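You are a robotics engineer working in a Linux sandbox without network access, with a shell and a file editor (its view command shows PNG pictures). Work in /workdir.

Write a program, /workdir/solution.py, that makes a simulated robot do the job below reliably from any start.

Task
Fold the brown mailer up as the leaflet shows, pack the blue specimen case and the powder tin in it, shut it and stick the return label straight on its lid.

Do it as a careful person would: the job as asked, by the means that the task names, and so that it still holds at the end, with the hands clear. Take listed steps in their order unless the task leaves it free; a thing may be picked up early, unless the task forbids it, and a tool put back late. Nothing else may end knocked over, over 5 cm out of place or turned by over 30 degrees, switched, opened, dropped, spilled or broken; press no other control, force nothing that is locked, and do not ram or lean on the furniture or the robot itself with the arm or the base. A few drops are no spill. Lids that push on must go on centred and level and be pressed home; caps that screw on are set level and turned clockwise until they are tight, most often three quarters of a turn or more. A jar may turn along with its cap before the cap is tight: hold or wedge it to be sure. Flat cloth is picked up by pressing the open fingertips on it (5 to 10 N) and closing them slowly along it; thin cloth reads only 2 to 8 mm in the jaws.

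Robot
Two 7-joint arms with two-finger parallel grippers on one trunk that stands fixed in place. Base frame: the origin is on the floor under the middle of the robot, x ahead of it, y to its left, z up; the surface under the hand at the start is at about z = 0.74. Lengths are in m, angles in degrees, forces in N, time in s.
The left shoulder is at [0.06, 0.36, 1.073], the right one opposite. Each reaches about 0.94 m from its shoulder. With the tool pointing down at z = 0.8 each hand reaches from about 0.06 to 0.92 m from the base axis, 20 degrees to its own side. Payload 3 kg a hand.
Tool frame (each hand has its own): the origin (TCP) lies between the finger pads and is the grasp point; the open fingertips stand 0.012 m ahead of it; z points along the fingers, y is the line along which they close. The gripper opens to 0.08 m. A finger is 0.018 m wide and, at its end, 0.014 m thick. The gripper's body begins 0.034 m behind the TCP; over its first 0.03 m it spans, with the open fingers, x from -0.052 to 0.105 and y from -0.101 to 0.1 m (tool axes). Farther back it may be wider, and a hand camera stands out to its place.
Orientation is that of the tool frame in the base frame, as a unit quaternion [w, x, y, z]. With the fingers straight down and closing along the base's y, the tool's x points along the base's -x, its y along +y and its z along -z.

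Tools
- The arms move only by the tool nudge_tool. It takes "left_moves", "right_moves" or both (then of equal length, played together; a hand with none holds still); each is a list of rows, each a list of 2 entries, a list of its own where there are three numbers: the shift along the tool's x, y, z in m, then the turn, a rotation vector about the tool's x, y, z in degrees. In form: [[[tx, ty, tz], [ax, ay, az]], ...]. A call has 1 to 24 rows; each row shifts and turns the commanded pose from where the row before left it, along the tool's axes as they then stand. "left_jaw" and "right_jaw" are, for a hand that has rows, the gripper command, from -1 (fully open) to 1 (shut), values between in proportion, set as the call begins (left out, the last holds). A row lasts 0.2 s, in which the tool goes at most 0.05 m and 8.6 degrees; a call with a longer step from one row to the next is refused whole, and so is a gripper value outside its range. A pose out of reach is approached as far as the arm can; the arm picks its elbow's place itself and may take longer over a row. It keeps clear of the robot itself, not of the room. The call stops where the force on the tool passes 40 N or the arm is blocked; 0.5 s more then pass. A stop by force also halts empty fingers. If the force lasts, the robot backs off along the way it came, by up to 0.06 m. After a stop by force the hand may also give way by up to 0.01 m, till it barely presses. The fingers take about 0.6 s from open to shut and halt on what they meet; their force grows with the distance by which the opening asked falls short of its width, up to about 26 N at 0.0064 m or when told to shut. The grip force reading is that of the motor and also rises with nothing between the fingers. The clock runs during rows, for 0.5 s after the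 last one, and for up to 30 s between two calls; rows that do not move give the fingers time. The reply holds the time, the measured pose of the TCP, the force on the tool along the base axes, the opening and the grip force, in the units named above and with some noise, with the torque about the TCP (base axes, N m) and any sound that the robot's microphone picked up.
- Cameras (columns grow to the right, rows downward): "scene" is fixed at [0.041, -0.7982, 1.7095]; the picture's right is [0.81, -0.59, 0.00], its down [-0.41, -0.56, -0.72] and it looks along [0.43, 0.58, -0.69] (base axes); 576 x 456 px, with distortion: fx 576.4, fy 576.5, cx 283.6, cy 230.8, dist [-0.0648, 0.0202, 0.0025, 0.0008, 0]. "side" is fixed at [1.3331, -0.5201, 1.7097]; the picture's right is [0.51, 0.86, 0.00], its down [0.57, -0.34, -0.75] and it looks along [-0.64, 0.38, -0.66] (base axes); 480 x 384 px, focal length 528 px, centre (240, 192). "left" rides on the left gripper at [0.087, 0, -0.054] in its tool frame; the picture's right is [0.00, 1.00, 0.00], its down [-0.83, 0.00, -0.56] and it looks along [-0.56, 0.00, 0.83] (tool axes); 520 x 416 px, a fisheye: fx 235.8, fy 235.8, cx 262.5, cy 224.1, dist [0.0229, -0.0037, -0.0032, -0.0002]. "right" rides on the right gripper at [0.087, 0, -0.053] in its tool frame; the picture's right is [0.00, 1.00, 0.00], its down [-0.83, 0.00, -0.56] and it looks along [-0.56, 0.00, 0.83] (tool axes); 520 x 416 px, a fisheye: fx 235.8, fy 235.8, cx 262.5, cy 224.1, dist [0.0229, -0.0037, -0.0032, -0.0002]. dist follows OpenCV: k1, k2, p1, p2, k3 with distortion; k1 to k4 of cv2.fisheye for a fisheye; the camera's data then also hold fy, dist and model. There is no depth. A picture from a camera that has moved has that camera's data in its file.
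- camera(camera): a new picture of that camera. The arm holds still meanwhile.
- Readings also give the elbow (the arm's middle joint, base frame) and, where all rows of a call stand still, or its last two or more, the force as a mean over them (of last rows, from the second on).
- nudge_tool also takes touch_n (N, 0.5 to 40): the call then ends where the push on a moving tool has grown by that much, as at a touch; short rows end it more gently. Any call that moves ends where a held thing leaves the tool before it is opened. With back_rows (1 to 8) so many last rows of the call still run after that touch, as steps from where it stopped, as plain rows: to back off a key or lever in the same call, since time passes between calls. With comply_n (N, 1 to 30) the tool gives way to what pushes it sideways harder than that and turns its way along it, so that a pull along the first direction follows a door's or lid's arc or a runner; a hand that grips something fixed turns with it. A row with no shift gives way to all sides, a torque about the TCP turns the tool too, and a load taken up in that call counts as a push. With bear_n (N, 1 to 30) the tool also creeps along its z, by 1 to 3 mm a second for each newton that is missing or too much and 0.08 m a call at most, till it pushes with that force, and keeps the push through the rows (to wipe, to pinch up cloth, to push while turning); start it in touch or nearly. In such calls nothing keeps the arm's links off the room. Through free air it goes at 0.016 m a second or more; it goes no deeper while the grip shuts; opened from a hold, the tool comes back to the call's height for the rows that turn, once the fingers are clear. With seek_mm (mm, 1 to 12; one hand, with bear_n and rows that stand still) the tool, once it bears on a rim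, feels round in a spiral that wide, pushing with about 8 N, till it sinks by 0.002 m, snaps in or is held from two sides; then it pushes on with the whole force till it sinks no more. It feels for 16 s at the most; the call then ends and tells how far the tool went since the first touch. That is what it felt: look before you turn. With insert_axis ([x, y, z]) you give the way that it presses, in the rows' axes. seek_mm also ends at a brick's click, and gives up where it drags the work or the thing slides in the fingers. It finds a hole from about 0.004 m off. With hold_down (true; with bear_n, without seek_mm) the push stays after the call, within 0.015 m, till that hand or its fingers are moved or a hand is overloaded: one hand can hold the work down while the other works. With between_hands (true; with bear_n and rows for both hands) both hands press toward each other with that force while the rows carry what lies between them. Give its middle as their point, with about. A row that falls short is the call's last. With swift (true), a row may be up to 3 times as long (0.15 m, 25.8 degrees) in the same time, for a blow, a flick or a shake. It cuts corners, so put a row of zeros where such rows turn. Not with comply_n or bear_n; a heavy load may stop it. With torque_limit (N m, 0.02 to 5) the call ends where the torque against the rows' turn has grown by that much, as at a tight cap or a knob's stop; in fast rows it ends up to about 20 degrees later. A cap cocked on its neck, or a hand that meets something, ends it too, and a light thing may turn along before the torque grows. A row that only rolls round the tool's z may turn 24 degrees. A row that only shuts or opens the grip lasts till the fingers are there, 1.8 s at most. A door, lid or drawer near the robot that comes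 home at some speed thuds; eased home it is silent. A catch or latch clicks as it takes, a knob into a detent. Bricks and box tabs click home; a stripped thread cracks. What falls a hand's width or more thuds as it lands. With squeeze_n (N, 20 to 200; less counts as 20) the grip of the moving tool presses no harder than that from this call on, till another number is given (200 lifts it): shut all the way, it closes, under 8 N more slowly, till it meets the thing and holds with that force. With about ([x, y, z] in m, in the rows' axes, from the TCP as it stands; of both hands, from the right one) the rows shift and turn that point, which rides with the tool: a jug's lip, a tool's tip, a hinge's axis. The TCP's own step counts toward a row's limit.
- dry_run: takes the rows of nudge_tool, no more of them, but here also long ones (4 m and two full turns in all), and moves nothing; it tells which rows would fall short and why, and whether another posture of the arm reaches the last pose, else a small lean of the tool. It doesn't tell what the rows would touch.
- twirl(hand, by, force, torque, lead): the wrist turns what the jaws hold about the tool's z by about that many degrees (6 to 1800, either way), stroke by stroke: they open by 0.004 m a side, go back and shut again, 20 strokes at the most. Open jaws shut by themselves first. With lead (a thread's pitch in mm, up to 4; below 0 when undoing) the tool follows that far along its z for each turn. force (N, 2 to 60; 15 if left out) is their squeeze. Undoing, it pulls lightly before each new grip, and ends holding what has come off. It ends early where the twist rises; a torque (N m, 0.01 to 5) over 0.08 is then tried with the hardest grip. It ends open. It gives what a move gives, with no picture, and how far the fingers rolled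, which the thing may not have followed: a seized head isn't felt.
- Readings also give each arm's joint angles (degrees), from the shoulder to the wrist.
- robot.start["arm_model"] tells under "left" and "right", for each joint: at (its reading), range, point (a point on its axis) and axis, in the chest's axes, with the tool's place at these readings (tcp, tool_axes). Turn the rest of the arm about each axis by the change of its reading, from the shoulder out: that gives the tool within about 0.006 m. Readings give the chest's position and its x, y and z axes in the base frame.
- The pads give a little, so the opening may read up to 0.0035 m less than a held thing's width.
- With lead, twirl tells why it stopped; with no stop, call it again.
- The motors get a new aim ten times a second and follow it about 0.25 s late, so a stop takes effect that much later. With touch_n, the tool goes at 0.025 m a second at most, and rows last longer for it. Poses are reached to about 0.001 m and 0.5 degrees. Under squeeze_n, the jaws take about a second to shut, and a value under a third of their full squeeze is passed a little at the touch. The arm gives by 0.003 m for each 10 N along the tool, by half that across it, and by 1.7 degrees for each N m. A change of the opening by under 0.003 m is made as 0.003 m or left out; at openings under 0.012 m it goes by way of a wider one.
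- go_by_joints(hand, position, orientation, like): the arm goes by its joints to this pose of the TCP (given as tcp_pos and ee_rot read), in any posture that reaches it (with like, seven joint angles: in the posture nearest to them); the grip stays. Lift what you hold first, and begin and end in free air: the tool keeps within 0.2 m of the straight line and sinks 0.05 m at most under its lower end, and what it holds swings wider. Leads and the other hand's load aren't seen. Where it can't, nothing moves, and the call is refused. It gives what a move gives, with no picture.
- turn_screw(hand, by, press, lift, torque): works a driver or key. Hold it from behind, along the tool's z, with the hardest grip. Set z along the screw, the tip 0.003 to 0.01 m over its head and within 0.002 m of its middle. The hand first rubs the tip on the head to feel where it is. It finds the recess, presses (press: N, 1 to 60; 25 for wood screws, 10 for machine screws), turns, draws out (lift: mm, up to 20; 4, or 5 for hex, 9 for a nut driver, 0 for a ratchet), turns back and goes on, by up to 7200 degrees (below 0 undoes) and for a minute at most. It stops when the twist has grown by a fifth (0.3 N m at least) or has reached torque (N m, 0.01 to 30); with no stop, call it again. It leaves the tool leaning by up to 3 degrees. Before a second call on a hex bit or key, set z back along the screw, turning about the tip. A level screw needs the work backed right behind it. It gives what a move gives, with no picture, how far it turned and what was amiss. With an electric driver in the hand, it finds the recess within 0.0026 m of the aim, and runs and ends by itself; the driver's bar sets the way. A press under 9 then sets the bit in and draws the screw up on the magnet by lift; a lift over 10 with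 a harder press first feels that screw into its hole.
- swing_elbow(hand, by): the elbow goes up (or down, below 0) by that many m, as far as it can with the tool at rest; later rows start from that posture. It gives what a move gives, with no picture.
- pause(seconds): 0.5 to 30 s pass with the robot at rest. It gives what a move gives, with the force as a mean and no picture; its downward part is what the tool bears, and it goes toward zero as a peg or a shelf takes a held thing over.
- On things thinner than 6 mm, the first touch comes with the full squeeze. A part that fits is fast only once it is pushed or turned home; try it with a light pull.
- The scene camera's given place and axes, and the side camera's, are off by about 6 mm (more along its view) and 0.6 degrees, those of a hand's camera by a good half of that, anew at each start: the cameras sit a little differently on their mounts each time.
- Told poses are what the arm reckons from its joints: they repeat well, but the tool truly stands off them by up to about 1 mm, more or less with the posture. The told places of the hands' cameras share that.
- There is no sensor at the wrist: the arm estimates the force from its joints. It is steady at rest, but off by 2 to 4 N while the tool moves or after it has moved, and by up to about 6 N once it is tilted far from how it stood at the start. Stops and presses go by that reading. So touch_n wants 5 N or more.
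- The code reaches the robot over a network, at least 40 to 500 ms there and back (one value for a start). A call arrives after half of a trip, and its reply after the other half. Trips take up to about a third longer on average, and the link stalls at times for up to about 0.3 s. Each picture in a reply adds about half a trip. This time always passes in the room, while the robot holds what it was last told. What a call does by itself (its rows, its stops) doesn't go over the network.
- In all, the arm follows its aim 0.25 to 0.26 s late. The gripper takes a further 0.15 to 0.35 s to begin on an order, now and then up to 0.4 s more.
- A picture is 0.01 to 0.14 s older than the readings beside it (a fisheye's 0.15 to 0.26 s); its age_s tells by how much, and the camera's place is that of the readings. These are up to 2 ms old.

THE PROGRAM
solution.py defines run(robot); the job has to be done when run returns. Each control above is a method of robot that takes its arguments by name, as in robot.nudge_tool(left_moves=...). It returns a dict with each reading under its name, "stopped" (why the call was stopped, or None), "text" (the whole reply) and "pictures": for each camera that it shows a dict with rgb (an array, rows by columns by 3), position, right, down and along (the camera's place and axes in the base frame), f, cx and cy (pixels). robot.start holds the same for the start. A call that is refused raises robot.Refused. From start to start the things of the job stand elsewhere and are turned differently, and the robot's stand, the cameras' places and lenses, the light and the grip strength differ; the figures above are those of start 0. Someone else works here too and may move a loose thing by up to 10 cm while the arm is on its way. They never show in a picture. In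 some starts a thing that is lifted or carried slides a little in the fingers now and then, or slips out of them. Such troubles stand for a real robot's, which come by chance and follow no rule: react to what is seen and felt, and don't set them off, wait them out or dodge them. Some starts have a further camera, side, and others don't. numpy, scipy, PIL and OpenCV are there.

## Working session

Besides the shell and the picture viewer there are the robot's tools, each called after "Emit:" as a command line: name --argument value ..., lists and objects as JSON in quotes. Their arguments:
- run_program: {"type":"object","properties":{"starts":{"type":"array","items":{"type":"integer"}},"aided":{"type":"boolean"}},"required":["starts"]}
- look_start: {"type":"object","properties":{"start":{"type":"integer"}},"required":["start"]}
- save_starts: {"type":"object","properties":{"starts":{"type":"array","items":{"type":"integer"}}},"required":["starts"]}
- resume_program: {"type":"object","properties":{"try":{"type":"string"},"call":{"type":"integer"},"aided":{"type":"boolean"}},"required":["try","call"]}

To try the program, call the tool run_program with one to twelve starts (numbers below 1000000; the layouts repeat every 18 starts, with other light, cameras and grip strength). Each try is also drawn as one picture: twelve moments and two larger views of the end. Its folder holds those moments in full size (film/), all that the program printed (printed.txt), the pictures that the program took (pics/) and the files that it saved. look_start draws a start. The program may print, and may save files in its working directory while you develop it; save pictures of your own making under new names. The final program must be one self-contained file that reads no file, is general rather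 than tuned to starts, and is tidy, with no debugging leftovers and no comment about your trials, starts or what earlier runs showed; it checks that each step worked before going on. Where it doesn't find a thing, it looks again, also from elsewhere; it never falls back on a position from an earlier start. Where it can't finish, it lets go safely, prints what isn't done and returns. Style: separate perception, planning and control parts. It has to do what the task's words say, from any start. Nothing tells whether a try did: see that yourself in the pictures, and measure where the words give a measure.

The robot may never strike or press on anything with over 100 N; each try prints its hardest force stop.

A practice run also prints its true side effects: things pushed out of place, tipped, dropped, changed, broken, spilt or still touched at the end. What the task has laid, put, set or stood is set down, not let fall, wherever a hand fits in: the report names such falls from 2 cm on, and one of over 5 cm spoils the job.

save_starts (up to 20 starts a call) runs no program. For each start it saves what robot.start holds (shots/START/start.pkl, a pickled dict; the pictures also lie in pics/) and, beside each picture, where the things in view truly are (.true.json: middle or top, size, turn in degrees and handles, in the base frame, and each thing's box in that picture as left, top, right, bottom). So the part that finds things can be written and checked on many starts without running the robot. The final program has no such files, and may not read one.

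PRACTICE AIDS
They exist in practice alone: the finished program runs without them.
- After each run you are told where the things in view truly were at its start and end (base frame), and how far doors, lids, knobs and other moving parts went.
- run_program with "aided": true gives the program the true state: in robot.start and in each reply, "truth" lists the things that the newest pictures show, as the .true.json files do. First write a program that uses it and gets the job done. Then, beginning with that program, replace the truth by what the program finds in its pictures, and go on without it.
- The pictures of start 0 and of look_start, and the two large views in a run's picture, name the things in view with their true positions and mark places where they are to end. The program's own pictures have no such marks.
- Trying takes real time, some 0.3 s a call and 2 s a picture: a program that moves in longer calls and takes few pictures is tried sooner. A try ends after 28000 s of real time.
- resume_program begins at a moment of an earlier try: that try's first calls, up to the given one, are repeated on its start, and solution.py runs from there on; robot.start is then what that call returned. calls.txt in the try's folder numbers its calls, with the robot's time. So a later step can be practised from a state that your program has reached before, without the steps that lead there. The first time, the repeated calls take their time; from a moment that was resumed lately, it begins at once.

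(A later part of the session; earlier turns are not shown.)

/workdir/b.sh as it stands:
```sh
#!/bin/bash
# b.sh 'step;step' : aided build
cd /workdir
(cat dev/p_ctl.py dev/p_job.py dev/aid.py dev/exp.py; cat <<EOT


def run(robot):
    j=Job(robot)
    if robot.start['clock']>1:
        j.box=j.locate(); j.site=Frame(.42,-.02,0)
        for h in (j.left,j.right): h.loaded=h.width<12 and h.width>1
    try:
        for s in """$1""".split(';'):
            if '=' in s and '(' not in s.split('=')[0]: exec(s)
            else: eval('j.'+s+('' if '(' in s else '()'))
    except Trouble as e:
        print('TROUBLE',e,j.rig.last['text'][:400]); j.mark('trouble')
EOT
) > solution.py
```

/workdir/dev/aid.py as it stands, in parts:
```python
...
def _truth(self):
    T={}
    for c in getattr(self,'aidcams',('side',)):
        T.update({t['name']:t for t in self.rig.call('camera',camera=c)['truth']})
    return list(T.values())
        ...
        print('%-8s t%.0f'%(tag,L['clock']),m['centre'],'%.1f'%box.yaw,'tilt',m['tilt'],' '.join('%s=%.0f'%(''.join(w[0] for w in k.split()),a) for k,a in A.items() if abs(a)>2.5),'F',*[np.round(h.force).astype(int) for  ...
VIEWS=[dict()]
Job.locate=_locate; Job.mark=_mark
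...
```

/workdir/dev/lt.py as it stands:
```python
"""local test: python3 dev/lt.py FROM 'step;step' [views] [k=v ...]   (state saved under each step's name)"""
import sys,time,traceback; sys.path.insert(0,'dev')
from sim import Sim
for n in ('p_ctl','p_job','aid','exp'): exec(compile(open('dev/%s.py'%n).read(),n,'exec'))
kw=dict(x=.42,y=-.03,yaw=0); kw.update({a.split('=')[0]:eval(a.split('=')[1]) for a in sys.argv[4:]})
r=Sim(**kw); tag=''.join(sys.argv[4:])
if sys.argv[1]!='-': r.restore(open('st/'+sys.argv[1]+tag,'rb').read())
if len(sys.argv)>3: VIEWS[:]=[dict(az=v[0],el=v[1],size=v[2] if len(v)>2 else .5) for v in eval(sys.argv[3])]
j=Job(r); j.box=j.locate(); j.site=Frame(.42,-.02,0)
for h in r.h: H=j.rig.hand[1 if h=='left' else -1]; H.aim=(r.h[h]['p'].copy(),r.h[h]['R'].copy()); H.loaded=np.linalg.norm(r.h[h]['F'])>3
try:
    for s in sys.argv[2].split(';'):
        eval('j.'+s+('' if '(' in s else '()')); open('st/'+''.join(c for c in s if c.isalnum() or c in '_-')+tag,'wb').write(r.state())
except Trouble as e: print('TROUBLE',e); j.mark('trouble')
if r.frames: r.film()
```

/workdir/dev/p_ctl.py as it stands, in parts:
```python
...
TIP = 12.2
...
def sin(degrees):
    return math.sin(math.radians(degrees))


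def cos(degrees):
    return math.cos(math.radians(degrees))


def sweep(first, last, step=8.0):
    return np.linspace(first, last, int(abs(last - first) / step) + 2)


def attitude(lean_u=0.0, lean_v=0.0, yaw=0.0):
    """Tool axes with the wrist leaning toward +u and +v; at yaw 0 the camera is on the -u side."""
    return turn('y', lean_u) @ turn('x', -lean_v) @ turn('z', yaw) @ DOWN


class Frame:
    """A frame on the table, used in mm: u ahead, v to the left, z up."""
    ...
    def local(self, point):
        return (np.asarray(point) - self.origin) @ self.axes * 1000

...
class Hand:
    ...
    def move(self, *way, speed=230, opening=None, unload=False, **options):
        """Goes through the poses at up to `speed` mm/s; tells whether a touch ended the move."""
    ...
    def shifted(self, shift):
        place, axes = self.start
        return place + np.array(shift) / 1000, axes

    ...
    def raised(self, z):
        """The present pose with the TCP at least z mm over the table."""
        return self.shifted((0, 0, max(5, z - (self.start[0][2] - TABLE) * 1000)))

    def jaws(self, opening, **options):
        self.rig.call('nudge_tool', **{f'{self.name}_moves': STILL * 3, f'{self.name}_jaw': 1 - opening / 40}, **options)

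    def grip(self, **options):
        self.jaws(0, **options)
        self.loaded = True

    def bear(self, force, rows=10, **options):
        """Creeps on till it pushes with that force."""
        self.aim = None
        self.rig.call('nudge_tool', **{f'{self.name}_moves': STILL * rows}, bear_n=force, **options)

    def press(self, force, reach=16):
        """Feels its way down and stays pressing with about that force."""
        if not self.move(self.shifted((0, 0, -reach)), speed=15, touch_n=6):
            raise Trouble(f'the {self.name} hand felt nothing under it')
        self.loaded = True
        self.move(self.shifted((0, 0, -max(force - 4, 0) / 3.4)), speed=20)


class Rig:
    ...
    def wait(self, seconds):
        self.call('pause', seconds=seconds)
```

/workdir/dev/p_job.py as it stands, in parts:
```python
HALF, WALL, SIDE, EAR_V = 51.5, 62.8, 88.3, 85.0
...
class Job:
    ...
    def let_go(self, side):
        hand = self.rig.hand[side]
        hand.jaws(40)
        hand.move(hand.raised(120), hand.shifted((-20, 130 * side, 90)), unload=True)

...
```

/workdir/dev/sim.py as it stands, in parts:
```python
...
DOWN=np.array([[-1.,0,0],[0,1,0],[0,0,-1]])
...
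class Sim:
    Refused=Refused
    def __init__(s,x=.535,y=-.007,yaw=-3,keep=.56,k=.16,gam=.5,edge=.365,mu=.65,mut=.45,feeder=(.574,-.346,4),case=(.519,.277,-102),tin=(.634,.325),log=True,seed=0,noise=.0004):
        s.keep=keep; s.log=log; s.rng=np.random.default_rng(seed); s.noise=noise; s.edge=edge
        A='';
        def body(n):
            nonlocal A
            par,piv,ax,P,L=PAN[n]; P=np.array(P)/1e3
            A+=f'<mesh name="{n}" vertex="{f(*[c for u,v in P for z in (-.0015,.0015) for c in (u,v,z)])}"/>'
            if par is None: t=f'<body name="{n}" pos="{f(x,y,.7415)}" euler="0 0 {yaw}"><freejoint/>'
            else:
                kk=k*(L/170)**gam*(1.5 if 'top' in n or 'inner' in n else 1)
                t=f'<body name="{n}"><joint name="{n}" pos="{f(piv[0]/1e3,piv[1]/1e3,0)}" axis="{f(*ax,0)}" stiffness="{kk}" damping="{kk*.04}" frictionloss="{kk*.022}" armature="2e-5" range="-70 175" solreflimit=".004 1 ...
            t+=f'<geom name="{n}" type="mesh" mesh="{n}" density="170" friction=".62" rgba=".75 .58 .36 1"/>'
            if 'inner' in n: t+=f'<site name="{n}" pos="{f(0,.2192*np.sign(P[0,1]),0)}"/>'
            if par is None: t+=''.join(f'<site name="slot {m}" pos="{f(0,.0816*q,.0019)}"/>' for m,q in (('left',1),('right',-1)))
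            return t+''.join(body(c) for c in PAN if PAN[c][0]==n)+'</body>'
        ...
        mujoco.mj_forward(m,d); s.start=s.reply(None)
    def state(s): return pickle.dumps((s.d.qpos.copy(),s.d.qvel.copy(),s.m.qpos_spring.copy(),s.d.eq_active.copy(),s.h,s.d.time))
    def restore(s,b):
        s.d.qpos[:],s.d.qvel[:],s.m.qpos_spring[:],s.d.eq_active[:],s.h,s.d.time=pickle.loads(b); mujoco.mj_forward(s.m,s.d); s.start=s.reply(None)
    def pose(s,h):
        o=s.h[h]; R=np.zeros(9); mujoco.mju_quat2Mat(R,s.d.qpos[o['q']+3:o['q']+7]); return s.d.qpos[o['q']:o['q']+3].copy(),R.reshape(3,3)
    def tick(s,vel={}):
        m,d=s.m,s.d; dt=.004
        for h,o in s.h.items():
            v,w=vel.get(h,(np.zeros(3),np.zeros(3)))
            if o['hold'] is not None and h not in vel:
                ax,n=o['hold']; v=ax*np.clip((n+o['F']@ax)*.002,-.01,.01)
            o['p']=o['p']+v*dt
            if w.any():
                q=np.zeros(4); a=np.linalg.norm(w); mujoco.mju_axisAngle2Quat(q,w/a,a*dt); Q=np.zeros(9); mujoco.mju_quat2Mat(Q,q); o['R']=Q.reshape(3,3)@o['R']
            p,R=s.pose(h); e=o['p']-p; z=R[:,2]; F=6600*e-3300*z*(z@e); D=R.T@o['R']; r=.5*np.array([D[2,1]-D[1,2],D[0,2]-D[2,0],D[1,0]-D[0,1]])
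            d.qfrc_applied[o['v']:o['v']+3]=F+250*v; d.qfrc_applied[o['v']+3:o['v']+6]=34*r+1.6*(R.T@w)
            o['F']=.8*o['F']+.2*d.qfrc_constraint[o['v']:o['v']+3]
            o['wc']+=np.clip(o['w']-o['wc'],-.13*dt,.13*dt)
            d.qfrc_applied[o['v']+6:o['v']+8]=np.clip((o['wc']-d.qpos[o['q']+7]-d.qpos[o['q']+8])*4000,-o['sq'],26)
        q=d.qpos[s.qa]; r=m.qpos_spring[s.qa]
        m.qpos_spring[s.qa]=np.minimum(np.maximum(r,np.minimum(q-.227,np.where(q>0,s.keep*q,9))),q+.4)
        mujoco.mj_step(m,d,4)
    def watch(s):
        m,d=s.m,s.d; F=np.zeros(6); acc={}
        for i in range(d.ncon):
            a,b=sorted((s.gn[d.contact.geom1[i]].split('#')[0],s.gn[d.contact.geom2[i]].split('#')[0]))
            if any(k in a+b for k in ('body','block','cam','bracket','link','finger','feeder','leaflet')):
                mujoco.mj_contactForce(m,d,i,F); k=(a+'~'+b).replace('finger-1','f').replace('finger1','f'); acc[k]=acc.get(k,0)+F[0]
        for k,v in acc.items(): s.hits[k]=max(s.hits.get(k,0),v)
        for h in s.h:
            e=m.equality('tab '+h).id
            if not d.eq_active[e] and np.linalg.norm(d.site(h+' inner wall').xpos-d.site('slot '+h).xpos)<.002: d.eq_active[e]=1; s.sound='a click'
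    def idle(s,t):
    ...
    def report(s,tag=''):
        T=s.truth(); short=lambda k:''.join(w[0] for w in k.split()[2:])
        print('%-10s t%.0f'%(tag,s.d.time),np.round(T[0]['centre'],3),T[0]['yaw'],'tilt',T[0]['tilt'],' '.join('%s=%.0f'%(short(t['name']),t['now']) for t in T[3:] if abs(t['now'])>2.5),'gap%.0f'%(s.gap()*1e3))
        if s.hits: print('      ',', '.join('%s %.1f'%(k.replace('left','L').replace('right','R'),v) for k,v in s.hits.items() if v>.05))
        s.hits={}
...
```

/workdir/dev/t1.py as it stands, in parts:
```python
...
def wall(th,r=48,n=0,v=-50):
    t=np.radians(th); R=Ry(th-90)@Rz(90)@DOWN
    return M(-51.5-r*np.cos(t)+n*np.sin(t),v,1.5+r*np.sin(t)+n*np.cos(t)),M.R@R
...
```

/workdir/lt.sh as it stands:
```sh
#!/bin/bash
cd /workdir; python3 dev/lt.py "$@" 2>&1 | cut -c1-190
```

```bash
cd /workdir && tail -3 runs/037_start0/calls.txt | tr '\n' ';'; python3 - <<'E'
s=open('dev/sim.py').read()
s=s.replace("*(1.5 if 'top' in n or 'inner' in n else 1)","")
s=s.replace("""        q=d.qpos[s.qa]; r=m.qpos_spring[s.qa]
        m.qpos_spring[s.qa]=np.minimum(np.maximum(r,np.minimum(q-.227,np.where(q>0,s.keep*q,9))),q+.4)""","""        q=d.qpos[s.qa]; s.rest=np.minimum(np.maximum(s.rest,np.minimum(q-.227,np.where(q>0,s.keep*q,9))),q+.4)
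        e=q-s.rest; m.qpos_spring[s.qa]=q-np.where(e>.227,.227+.04*(e-.227),e)""")
s=s.replace("        s.h={}\n","        s.h={}; s.rest=np.zeros(len(s.J))\n")
s=s.replace("s.m.qpos_spring.copy()","s.rest.copy()").replace("s.m.qpos_spring[:],s.d.eq_active","s.rest[:],s.d.eq_active")
s=s.replace('damping="{kk*.04}" frictionloss="{kk*.022}"','damping="{kk*.02}" frictionloss="{kk*.04}"')
s=s.replace("s.sound='a click'","s.sound='heard: click'").replace("k=.16,gam=.5","k=.16,gam=1").replace("(.89 if","(.94 if")
open('dev/sim.py','w').write(s)
s=open('dev/p_job.py').read()
s+='''
    def pack(self, name, v):
        hand = self.left
        box = self.box = self.locate()
        item = self.item(name)
        off = 9 if 'case' in name else 0
        hand.move(hand.raised(150), item.pose(-off, 0, 120), item.pose(-off, 0, 40), opening=80, unload=True)
        hand.move(item.pose(-off, 0, 9), speed=60)
        hand.grip(); self.mark('picked')
        hand.move(item.pose(-off, 0, 110), box.pose(-7, v, 110), box.pose(-7, v, 60), unload=True, speed=180)
        hand.move(box.pose(-7, v, 22), speed=50); self.mark('in')
        hand.jaws(hand.width + 5)
        hand.move(box.pose(-7, v, 130), speed=150); self.mark('packed')

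    def hold_side(self, side):
        """Presses the box to the table by the top of a side wall."""
        hand = self.rig.hand[side]
        box = self.box = self.locate()
        at = lambda v, z: box.pose(-7, v * side, z, attitude(0, 86 * side, 90 * side), (-9, 0, TIP))
        hand.move(hand.raised(130), at(170, 130), at(130, 80), at(83, 76), opening=50, unload=True)
        hand.press(16); self.mark('pressing'); print(np.round(box.local(hand.tip), 1))

    def wing(self, side):
        hand = self.rig.hand[side]
        box = self.box

        def at(fold, radius=38, gap=0):
            off = 1.5 + gap
            edge = 39 - 14 * np.clip((fold - 75) / 30, 0, 1)
            return box.pose(HALF - radius * sin(fold) + off * cos(fold), side * (76.8 + radius * cos(fold) + off * sin(fold)), 114,
                            attitude(0, 86 * side, 90 * side), (0, side * edge, TIP))
        hand.move(hand.raised(130), at(0, 110, 20), opening=50, unload=True)
        hand.move(at(0, 38, 15), *[at(a) for a in sweep(0, 140, 10)], speed=100); self.mark('140')
        hand.move(box.pose(HALF - 1.5, side * 48, 114, attitude(0, 86 * side, 90 * side)), speed=50)
        hand.grip(); self.rig.wait(2); self.mark('pinched')

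    def leave(self, side):
        hand = self.rig.hand[side]
        if hand.width < 20:
            hand.move(hand.shifted((-20, 0, 0)), opening=70, speed=40)
        else:
            hand.move(hand.shifted((0, 0, 12)), speed=100)
        hand.move(hand.shifted((0, 50 * side, 5)), hand.shifted((0, 110 * side, 50)), unload=True); self.mark('left')

    def flap(self, top=130):
        hand = self.left
        box = self.box

        def at(fold, radius=38, gap=0):
            off = 1.5 + gap
            return box.pose(HALF - radius * sin(fold) + off * cos(fold), 25, 164.3 + radius * cos(fold) + off * sin(fold),
                            DOWN, (9 * np.clip((90 - fold) / 15, -1, 1), 0, TIP))
        hand.move(box.pose(40, 170, 250), at(0, 85, 15), opening=30, unload=True)
        hand.move(at(0, 38, 12), *[at(a) for a in sweep(0, top, 10)], speed=100); self.rig.wait(2); self.mark('flap')
        hand.move(*[at(a, gap=4) for a in sweep(top, 70, 15)], box.pose(0, 25, 240), box.pose(40, 190, 240), speed=150); self.mark('flap')

    def shut(self, opening=44):
        hand = self.right
        box = self.box

        def at(lid, flap, lean, lift=0):
            """The pose in which one fingertip lies on the lid and the other on the flap, at these angles."""
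            along = lambda a: np.array([-sin(a), cos(a)])
            across = np.array([-cos(lean), sin(lean)])
            corner = np.array([HALF, 64.3]) + 100 * along(lid)
            on_lid, on_flap = corner + 1.5 * along(lid - 90), corner + 1.5 * along(lid + flap - 90)
            a, b = np.linalg.solve(np.column_stack([along(lid), along(lid + flap)]), opening * across + on_lid - on_flap)
            u, z = on_lid - a * along(lid) + opening / 2 * across + lift * along(-lean)
            return box.pose(u, -10, z, attitude(lean, 0, 90))
        keys = np.array([(0, 62, 40), (20, 72, 24), (35, 92, 6), (45, 112, -8), (58, 116, -16), (68, 112, -20)])
        way = lambda a, b: [at(*key) for key in np.linspace(a, b, 4)[1:]]
        hand.move(hand.raised(230), at(*keys[0], 70), at(*keys[0], 25), opening=opening, unload=True)
        for a, b in zip(keys, keys[1:]):
            hand.move(*way(a, b), speed=50); self.mark('%d/%d' % tuple(b[:2]))
        top = lambda lid, lean: box.pose(HALF - 62 * sin(lid) + 1.5 * cos(lid), -10, 64.3 + 62 * cos(lid) + 1.5 * sin(lid), attitude(lean, 0, 90), (0, -opening / 2, TIP))
        hand.move(top(72, -5), top(80, 0), top(87, 3), speed=40); self.mark('87')
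        hand.bear(10); self.mark('pressed')
        hand.move(hand.raised(150), unload=True); self.mark('shut')
'''
open('dev/p_job.py','w').write(s)
s=open('dev/aid.py').read()
s=s.replace("VIEWS=[dict()]","""def _item(self,name):
    t=[t for t in _truth(self) if name in t['name']][0]
    return Frame(*t['centre'][:2],(t['yaw']+90)%180-90 if 'case' in name else 0)
Job.item=_item
VIEWS=[dict()]""")
open('dev/aid.py','w').write(s)
E
rm st/*; ./lt.sh - "take_front_wall;back_wall;front_wall;left.move(j.left.raised(130));hold_front(-1);ears(1);tuck(1);let_go(-1);hold_front(1);ears(-1);tuck(-1);lift_side(-1,8);let_go(1);hold_front(-1,0,35,50,2);brace;let_go(-1);roll_side(-1);unbrace;hold_front(-1,35,60,53,2);lift_side(1,0);roll_side(1);let_go(-1)" "[]" | grep -v '^    ' | tail -28; cp st/let_go-1 st/B
```

```text
235 406.6 s camera;236 409.0 s nudge_tool;237 410.8 s nudge_tool;drag       t180 [ 0.419 -0.02   0.742] -89.8 tilt 0.1 fw=88 bw=88 lfe=83 lbe=90 rfe=86 rbe=91 row=47 gap64
press      t183 [ 0.419 -0.021  0.742] -89.7 tilt 0.1 fw=88 bw=88 lfe=82 lbe=89 rfe=86 rbe=91 row=47 gap64
[-2.2 92.3 71.9]
half       t191 [ 0.419 -0.02   0.742] -89.7 tilt 0.1 fw=87 bw=88 lfe=84 lbe=90 rfe=90 rbe=91 row=90 rwt=8 riw=6 gap163
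over       t192 [ 0.419 -0.02   0.742] -89.7 tilt 0.1 fw=87 bw=88 lfe=84 lbe=90 rfe=90 rbe=91 row=90 rwt=51 riw=11 gap123
22         t195 [ 0.419 -0.02   0.742] -89.7 tilt 0.1 fw=87 bw=88 lfe=84 lbe=90 rfe=90 rbe=90 row=89 rwt=88 riw=71 gap58
   * nudge heard: click
pinch      t197 [ 0.419 -0.02   0.743] -89.7 tilt 0.7 fw=88 bw=88 lfe=88 lbe=93 rfe=90 rbe=90 row=89 rwt=86 riw=95 gap63
bear       t200 [ 0.418 -0.019  0.742] -89.8 tilt 0.1 fw=88 bw=88 lfe=84 lbe=90 rfe=90 rbe=90 row=90 rwt=91 riw=90 gap62
palm       t203 [ 0.418 -0.019  0.742] -89.8 tilt 0.1 fw=88 bw=88 lfe=81 lbe=88 rfe=90 rbe=90 row=90 rwt=91 riw=89 gap62
[-12.4 -85.   19.6]
rolled     t205 [ 0.418 -0.019  0.742] -89.8 tilt 0.1 fw=88 bw=88 lfe=82 lbe=88 rfe=90 rbe=90 row=90 rwt=90 riw=90 gap106
unbraced   t207 [ 0.418 -0.019  0.742] -89.8 tilt 0.1 fw=88 bw=88 lfe=82 lbe=88 rfe=90 rbe=90 row=90 rwt=90 riw=90 gap175
holding    t213 [ 0.418 -0.019  0.742] -89.8 tilt 0.2 fw=88 bw=88 lfe=82 lbe=88 rfe=90 rbe=90 row=90 rwt=90 riw=90 gap232
under      t218 [ 0.423 -0.019  0.762] -89.9 tilt 22.7 fw=89 bw=88 lfe=82 lbe=88 low=8 lwt=6 liw=5 rfe=90 rbe=90 row=90 rwt=89 riw=90 gap215
68         t222 [ 0.418 -0.02   0.742] -89.7 tilt 1.1 fw=89 bw=88 lfe=87 lbe=88 low=63 lwt=6 liw=5 rfe=90 rbe=90 row=90 rwt=89 riw=90 gap172
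low        t224 [ 0.418 -0.02   0.743] -89.7 tilt 1.1 fw=89 bw=88 lfe=86 lbe=88 low=62 rfe=90 rbe=90 row=90 rwt=89 riw=90 gap133
up         t226 [ 0.418 -0.02   0.743] -89.7 tilt 1.1 fw=89 bw=88 lfe=89 lbe=89 low=87 rfe=90 rbe=90 row=90 rwt=89 riw=90 gap115
back       t228 [ 0.418 -0.02   0.743] -89.7 tilt 1.1 fw=89 bw=88 lfe=86 lbe=89 low=49 rfe=90 rbe=90 row=90 rwt=89 riw=90 gap264
half       t233 [ 0.418 -0.02   0.743] -89.8 tilt 1.1 fw=89 bw=88 lfe=90 lbe=90 low=90 lwt=8 liw=6 rfe=90 rbe=90 row=90 rwt=89 riw=90 gap127
over       t234 [ 0.418 -0.02   0.742] -89.8 tilt 1.1 fw=89 bw=88 lfe=90 lbe=90 low=90 lwt=51 liw=11 rfe=90 rbe=90 row=90 rwt=89 riw=90 gap90
22         t238 [ 0.418 -0.02   0.742] -89.8 tilt 1.0 fw=89 bw=88 lfe=90 lbe=90 low=89 lwt=87 liw=73 rfe=90 rbe=90 row=90 rwt=89 riw=90 gap22
   * nudge heard: click
pinch      t240 [ 0.418 -0.02   0.743] -89.8 tilt 1.3 fw=89 bw=88 lfe=90 lbe=90 low=89 lwt=84 liw=97 rfe=90 rbe=90 row=90 rwt=89 riw=90 gap27
bear       t242 [ 0.418 -0.02   0.742] -89.6 tilt 0.1 fw=88 bw=88 lfe=90 lbe=90 low=90 lwt=91 liw=90 rfe=90 rbe=90 row=90 rwt=89 riw=90 gap27
palm       t246 [ 0.418 -0.02   0.742] -89.5 tilt 0.1 fw=88 bw=88 lfe=90 lbe=90 low=90 lwt=91 liw=89 rfe=90 rbe=90 row=90 rwt=89 riw=90 gap28
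[-12.1  85.1  19.7]
rolled     t247 [ 0.418 -0.02   0.742] -89.7 tilt 0.1 fw=88 bw=88 lfe=90 lbe=90 low=90 lwt=89 liw=90 rfe=90 rbe=90 row=90 rwt=89 riw=90 gap49
```

```bash
cd /workdir && sed -i "s/' '.join('%s=%.0f'%(short(t\['name'\]),t\['now'\]) for t in T\[3:\] if abs(t\['now'\])>2.5)/' '.join('%s=%.0f'%(short(t['name']),t['now']) for t in T[3:] if abs(t['now'])>2.5 and not (s.d.eq_active.all() and abs(t['now']-90)<4 and ('wall' in t['name'] or 'ear' in t['name'])))/" dev/sim.py && ./lt.sh B "pack('case',29);pack('tin',-29);hold_side(1);wing(-1);leave(1);flap;wing(1);leave(1);hold_side(1);leave(-1);shut;leave(1)" "[(-115,20,.5)]"
```

```text
picked     t255 [ 0.418 -0.019  0.742] -90.9 tilt 0.0  gap300
       L body~tuck flap 0.5, L f~L lid wing 0.5, case~L f 52.0
in         t260 [ 0.359 -0.146  0.741] -75.8 tilt 11.0 l=10 gap103
       case~L f 52.5, L f~L lid wing 1.3, L body~tuck flap 0.6, R body~tuck flap 18.7, L body~lid 3.4, lid~R f 0.9, R f~R lid wing 0.2
packed     t263 [ 0.36  -0.146  0.74 ] -75.8 tilt 11.2 l=10 gap101
       case~L f 52.0
picked     t268 [ 0.36  -0.146  0.74 ] -75.8 tilt 11.3 l=10 gap300
       L f~tin 52.0
TROUBLE the left hand was stopped in row 18 (right hand): the force on the tool passed its limit at 55 N
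trouble    t272 [ 0.346 -0.216  0.745] -20.1 tilt 5.1 l=15 tf=-22 gap9
       L f~tin 52.0, L cam~tuck flap 44.4, R body~tuck flap 56.1, L body~tuck flap 118.3, R block~tuck flap 43.4, lid~R f 10.8
```

View /workdir/v/a.png

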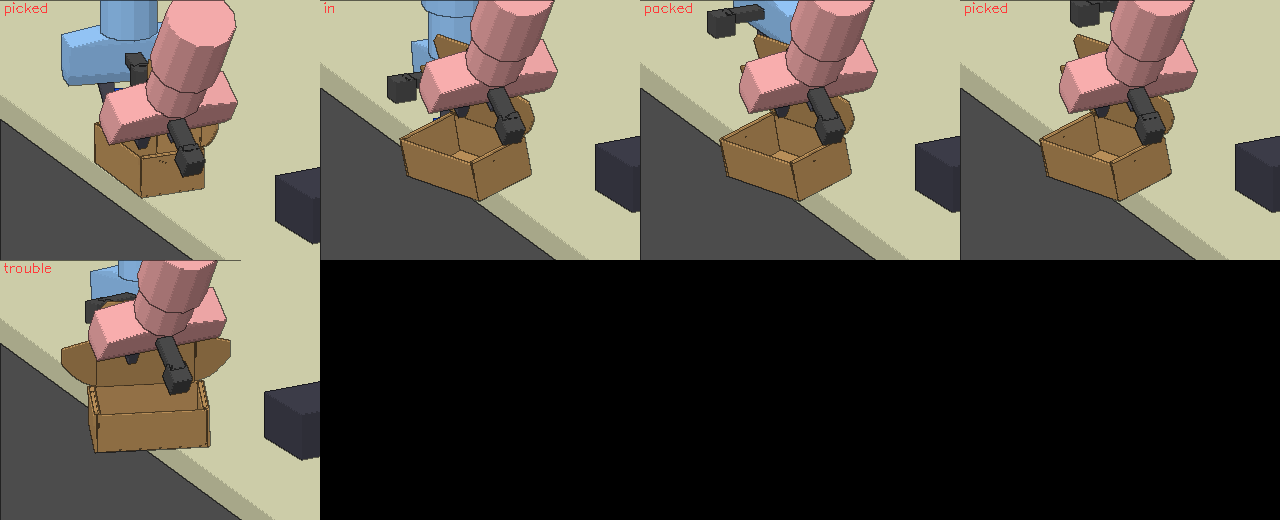

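```bash
cd /workdir && python3 - <<'E'
s=open('dev/p_job.py').read()
s=s.replace("hand.move(hand.raised(150), item.pose(-off, 0, 120),","hand.move(hand.raised(130), box.pose(-20, 260, 120), item.pose(-off, 0, 120),")
s=s.replace("hand.move(item.pose(-off, 0, 110), box.pose(-7, v, 110),","hand.move(item.pose(-off, 0, 110), box.pose(-20, 260, 110), box.pose(-15, v, 100),")
open('dev/p_job.py','w').write(s)
E
./lt.sh B "pack('case',29);pack('tin',-29);hold_side(1);wing(-1);leave(1);flap;wing(1);leave(1);hold_side(1);leave(-1);shut;leave(1)" "[(-160,20,.5)]"
```

```text
picked     t256 [ 0.418 -0.021  0.742] -89.2 tilt 0.1  gap300
       case~L f 52.0
in         t262 [ 0.418 -0.021  0.742] -89.2 tilt 0.1  gap103
       case~L f 52.0
packed     t265 [ 0.418 -0.021  0.742] -89.2 tilt 0.1  gap101
       case~L f 52.0
picked     t270 [ 0.418 -0.021  0.742] -89.2 tilt 0.1  gap300
       L f~tin 52.0
in         t277 [ 0.418 -0.021  0.742] -89.2 tilt 0.1  gap46
       L f~tin 52.0
packed     t279 [ 0.418 -0.021  0.742] -89.2 tilt 0.1  gap48
       L f~tin 52.0, L f~R inner wall 0.2
pressing   t286 [ 0.419 -0.022  0.742] -89.9 tilt 0.1  gap262
       L body~tuck flap 0.5, L body~L lid wing 0.9, L f~L wall top 26.2
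[-7.2 82.4 74.9]
140        t295 [ 0.419 -0.022  0.742] -89.8 tilt 0.1 rlw=134 gap134
       L f~L wall top 23.0, feeder~R block 71.7, feeder~R link6 23.5, R f~R lid wing 1.2
pinched    t298 [ 0.418 -0.022  0.742] -90.4 tilt 0.1 l=3 rlw=175 gap133
       L f~L wall top 23.1, R f~R lid wing 24.6, lid~R f 28.4
left       t300 [ 0.417 -0.022  0.742] -90.6 tilt 0.1 rlw=175 gap240
       lid~R f 26.8, R f~R lid wing 25.9, L f~L wall top 1.7
flap       t309 [ 0.416 -0.022  0.742] -90.1 tilt 0.1 tf=128 rlw=175 gap26
       lid~R f 26.5, R f~R lid wing 26.7, L f~tuck flap 1.5
flap       t313 [ 0.416 -0.022  0.742] -90.1 tilt 0.0 tf=75 rlw=175 gap199
       lid~R f 26.6, L f~tuck flap 1.3, R f~R lid wing 25.9
140        t321 [ 0.416 -0.022  0.742] -90.0 tilt 0.1 tf=74 llw=135 rlw=175 gap96
       lid~R f 26.4, R f~R lid wing 26.7, L f~L lid wing 0.9
pinched    t324 [ 0.415 -0.023  0.742] -89.2 tilt 0.1 tf=74 llw=175 rlw=175 gap95
       lid~R f 26.8, L f~L lid wing 25.8, R f~R lid wing 27.8, L f~lid 26.4
left       t326 [ 0.416 -0.023  0.742] -89.4 tilt 0.0 tf=74 llw=99 rlw=175 gap209
       L f~lid 29.7, lid~R f 26.2, L f~L lid wing 23.3, R f~R lid wing 29.2
pressing   t330 [ 0.416 -0.023  0.742] -89.5 tilt 0.1 tf=74 llw=99 rlw=175 gap130
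       lid~R f 26.0, R f~R lid wing 26.5, L f~L wall top 24.4
[-7.  82.3 74.8]
left       t333 [ 0.415 -0.023  0.742] -89.8 tilt 0.1 tf=74 llw=99 rlw=100 gap250
       lid~R f 28.4, R f~R lid wing 24.2, L f~L wall top 26.6
20/72      t341 [ 0.415 -0.022  0.742] -89.7 tilt 0.1 l=22 tf=74 llw=99 rlw=100 gap96
       L f~L wall top 27.0, lid~R f 0.6
35/92      t342 [ 0.415 -0.022  0.742] -89.6 tilt 0.1 l=37 tf=88 llw=99 rlw=100 gap93
       lid~R f 1.0, L f~L wall top 25.0, R f~tuck flap 1.2
45/112     t343 [ 0.416 -0.022  0.742] -89.5 tilt 0.1 l=48 tf=108 llw=99 rlw=100 gap85
       R f~tuck flap 1.6, L f~L wall top 24.6
58/116     t344 [ 0.416 -0.022  0.742] -89.4 tilt 0.1 l=60 tf=111 llw=99 rlw=100 gap69
       R f~tuck flap 1.5, L f~L wall top 26.5, lid~R f 1.9
68/112     t345 [ 0.416 -0.022  0.742] -89.2 tilt 0.1 l=70 tf=105 llw=99 rlw=100 gap61
       L f~L wall top 26.8, lid~R f 2.1, R f~tuck flap 1.5
87         t347 [ 0.416 -0.022  0.742] -89.3 tilt 0.1 l=90 tf=89 llw=99 rlw=100 gap59
       lid~R f 2.1, R f~tuck flap 1.6, L f~L wall top 25.9
pressed    t349 [ 0.416 -0.022  0.742] -89.1 tilt 0.1 l=97 tf=83 llw=99 rlw=100 gap54
       lid~R f 18.8, L f~L wall top 26.4
shut       t350 [ 0.416 -0.022  0.742] -89.1 tilt 0.1 l=97 tf=83 llw=99 rlw=100 gap95
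       L f~L wall top 24.4
left       t352 [ 0.416 -0.022  0.742] -89.1 tilt 0.1 l=97 tf=83 llw=99 rlw=100 gap157
       L f~L wall top 3.1
```

View /workdir/v/a.png

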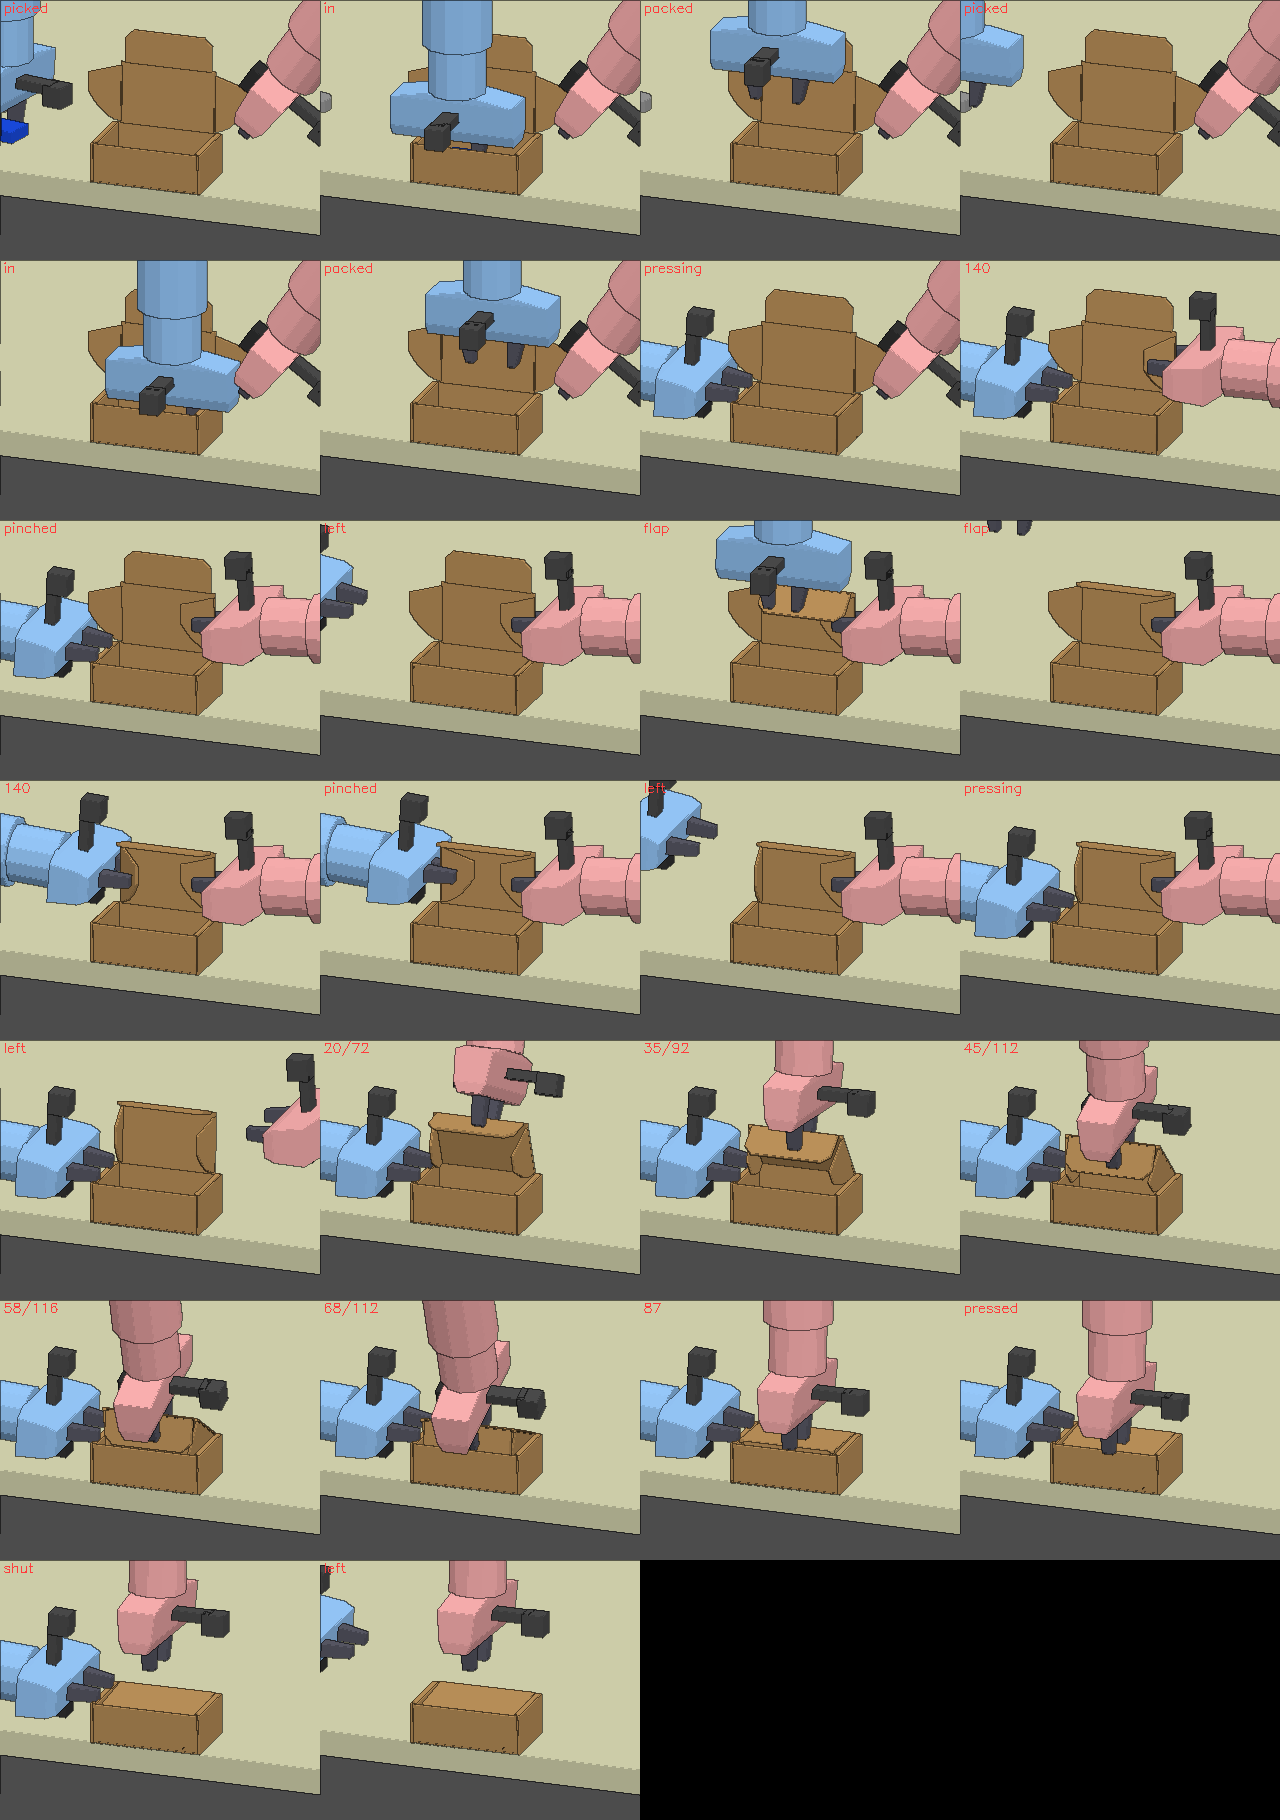

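```bash
cd /workdir && python3 - <<'E'
s=open('dev/p_job.py').read()
s=s.replace("hand.move(hand.raised(130), at(170, 130), at(130, 80), at(83, 76), opening=50, unload=True)","hand.move(hand.raised(130), box.pose(-20, 230 * side, 130, hand.pose[1]), at(200, 130), at(130, 80), at(83, 76), opening=50, unload=True)")
s=s.replace("def at(fold, radius=38, gap=0):\n            off = 1.5 + gap\n            edge = 39","def at(fold, radius=42, gap=0):\n            off = 1.5 + gap\n            edge = 39")
s=s.replace("""off * sin(fold)), 114,
                            attitude(0, 86 * side, 90 * side), (0, side * edge, TIP))""","""off * sin(fold)), 120,
                            axes, (0, side * edge, TIP))""")
s=s.replace("""        box = self.box

        def at(fold, radius=42""","""        box = self.box
        axes = attitude(0, 72 * side, 90 * side)

        def at(fold, radius=42""")
s=s.replace("hand.move(hand.raised(130), at(0, 110, 20), opening=50, unload=True)\n        hand.move(at(0, 38, 15),","hand.move(hand.raised(150), box.pose(-20, 200 * side, 160, axes), box.pose(100, 170 * side, 150, axes), opening=50, unload=True)\n        hand.move(at(0, gap=15),")
s=s.replace("box.pose(HALF - 1.5, side * 48, 114, attitude(0, 86 * side, 90 * side))","box.pose(HALF - 1.5, side * 46, 120, axes)")
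s=s.replace("""top(87, 3), speed=40); self.mark('87')
        hand.bear(10); self.mark('pressed')""","""top(86, 0), speed=40); self.mark('86')
        hand.move(top(90, 0), speed=10); self.rig.wait(1); self.mark('90')""")
s=s.replace("hand.move(hand.raised(120), hand.shifted((-20, 130 * side, 90)), unload=True)","hand.move(hand.raised(120), hand.shifted((-20, 160 * side, 90)), unload=True)")
open('dev/p_job.py','w').write(s)
E
./lt.sh B "pack('case',29);pack('tin',-29);hold_side(1);wing(-1);leave(1);flap;wing(1);leave(1);hold_side(1);leave(-1);shut;leave(1)" "[]" | tail -34
```

```text
       lid~R f 27.2, R f~R lid wing 26.0, L f~L wall top 1.4
flap       t312 [ 0.416 -0.023  0.742] -90.2 tilt 0.1 tf=128 rlw=175 gap-0
       lid~R f 26.8, R f~R lid wing 26.8, L body~R cam 25.0, L f~tuck flap 1.4
flap       t315 [ 0.417 -0.021  0.742] -91.1 tilt 0.1 tf=74 rlw=175 gap162
       lid~R f 26.6, L f~tuck flap 1.1, R f~R lid wing 26.4, L body~R cam 22.6
140        t324 [ 0.416 -0.022  0.742] -90.4 tilt 0.1 tf=74 llw=137 rlw=175 gap87
       lid~R f 26.3, R f~R lid wing 26.5, L f~L lid wing 0.8
pinched    t327 [ 0.415 -0.023  0.742] -89.2 tilt 0.1 tf=74 llw=175 rlw=175 gap87
       lid~R f 26.6, L f~L lid wing 25.8, R f~R lid wing 27.9, L f~lid 26.6
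left       t329 [ 0.416 -0.022  0.742] -89.6 tilt 0.0 tf=74 llw=99 rlw=175 gap203
       L f~lid 28.3, lid~R f 26.5, L f~L lid wing 23.8, R f~R lid wing 29.5
pressing   t334 [ 0.416 -0.022  0.742] -89.8 tilt 0.1 tf=74 llw=99 rlw=175 gap131
       lid~R f 26.0, R f~R lid wing 26.4, L f~L wall top 25.6
[-7.  82.4 74.8]
left       t336 [ 0.415 -0.022  0.742] -90.0 tilt 0.1 tf=74 llw=99 rlw=100 gap252
       lid~R f 28.4, R f~R lid wing 24.5, L f~L wall top 26.4
20/72      t343 [ 0.415 -0.022  0.742] -90.0 tilt 0.1 l=22 tf=73 llw=99 rlw=100 gap96
       L f~L wall top 25.5, lid~R f 0.6
35/92      t345 [ 0.415 -0.022  0.742] -90.0 tilt 0.1 l=37 tf=88 llw=99 rlw=100 gap93
       lid~R f 0.7, L f~L wall top 26.1, R f~tuck flap 1.4
45/112     t346 [ 0.415 -0.022  0.742] -89.9 tilt 0.1 l=48 tf=108 llw=99 rlw=100 gap85
       R f~tuck flap 1.5, L f~L wall top 25.2
58/116     t347 [ 0.416 -0.022  0.742] -89.7 tilt 0.1 l=60 tf=111 llw=99 rlw=100 gap69
       R f~tuck flap 1.5, L f~L wall top 24.8, lid~R f 1.9
68/112     t348 [ 0.416 -0.022  0.742] -89.6 tilt 0.1 l=70 tf=106 llw=99 rlw=100 gap61
       lid~R f 2.3, R f~tuck flap 1.7, L f~L wall top 24.9
86         t349 [ 0.416 -0.021  0.742] -89.6 tilt 0.1 l=88 tf=90 llw=99 rlw=100 gap59
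       lid~R f 2.4, R f~tuck flap 2.1, L f~L wall top 23.9
90         t351 [ 0.416 -0.021  0.742] -89.6 tilt 0.1 l=92 tf=87 llw=99 rlw=100 gap56
       L f~L wall top 24.9, lid~R f 1.1
shut       t352 [ 0.416 -0.021  0.742] -89.6 tilt 0.1 l=92 tf=87 llw=99 rlw=100 gap95
       L f~L wall top 24.9
left       t354 [ 0.416 -0.021  0.742] -89.6 tilt 0.1 l=92 tf=87 llw=99 rlw=100 gap158
       L f~L wall top 3.1
```

```bash
cd /workdir && python3 - <<'E'
s=open('dev/p_job.py').read()
s=s.replace("off * cos(fold), 25, 164.3","off * cos(fold), 76, 164.3").replace("at(0, 85, 15), opening=30","at(0, 85, 15), opening=80").replace("box.pose(0, 25, 240)","box.pose(0, 76, 240)")
open('dev/p_job.py','w').write(s)
E
./lt.sh B "pack('case',29);pack('tin',-29);hold_side(1);wing(-1);leave(1);flap" "[]" | tail -12;  ./b.sh "pack('case',29);pack('tin',-29);hold_side(1);wing(-1);leave(1);flap;wing(1);leave(1);hold_side(1);leave(-1);shut;leave(1)"
```

```text
       L f~L wall top 25.9
[-7.2 82.5 74.9]
140        t298 [ 0.419 -0.022  0.742] -89.8 tilt 0.1 rlw=135 gap133
       L f~L wall top 23.5, R f~R lid wing 1.2
pinched    t301 [ 0.418 -0.022  0.742] -90.3 tilt 0.1 l=3 rlw=175 gap134
       R f~R lid wing 24.7, L f~L wall top 23.5, lid~R f 28.1
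left       t303 [ 0.417 -0.022  0.742] -90.6 tilt 0.1 rlw=175 gap236
       lid~R f 27.2, R f~R lid wing 26.0, L f~L wall top 1.4
flap       t312 [ 0.417 -0.022  0.742] -90.6 tilt 0.1 tf=127 rlw=175 gap46
       lid~R f 26.7, R f~R lid wing 26.7, L f~tuck flap 1.4
flap       t315 [ 0.417 -0.022  0.742] -90.6 tilt 0.1 tf=74 rlw=175 gap164
       lid~R f 26.6, L f~tuck flap 1.1, R f~R lid wing 25.9
```

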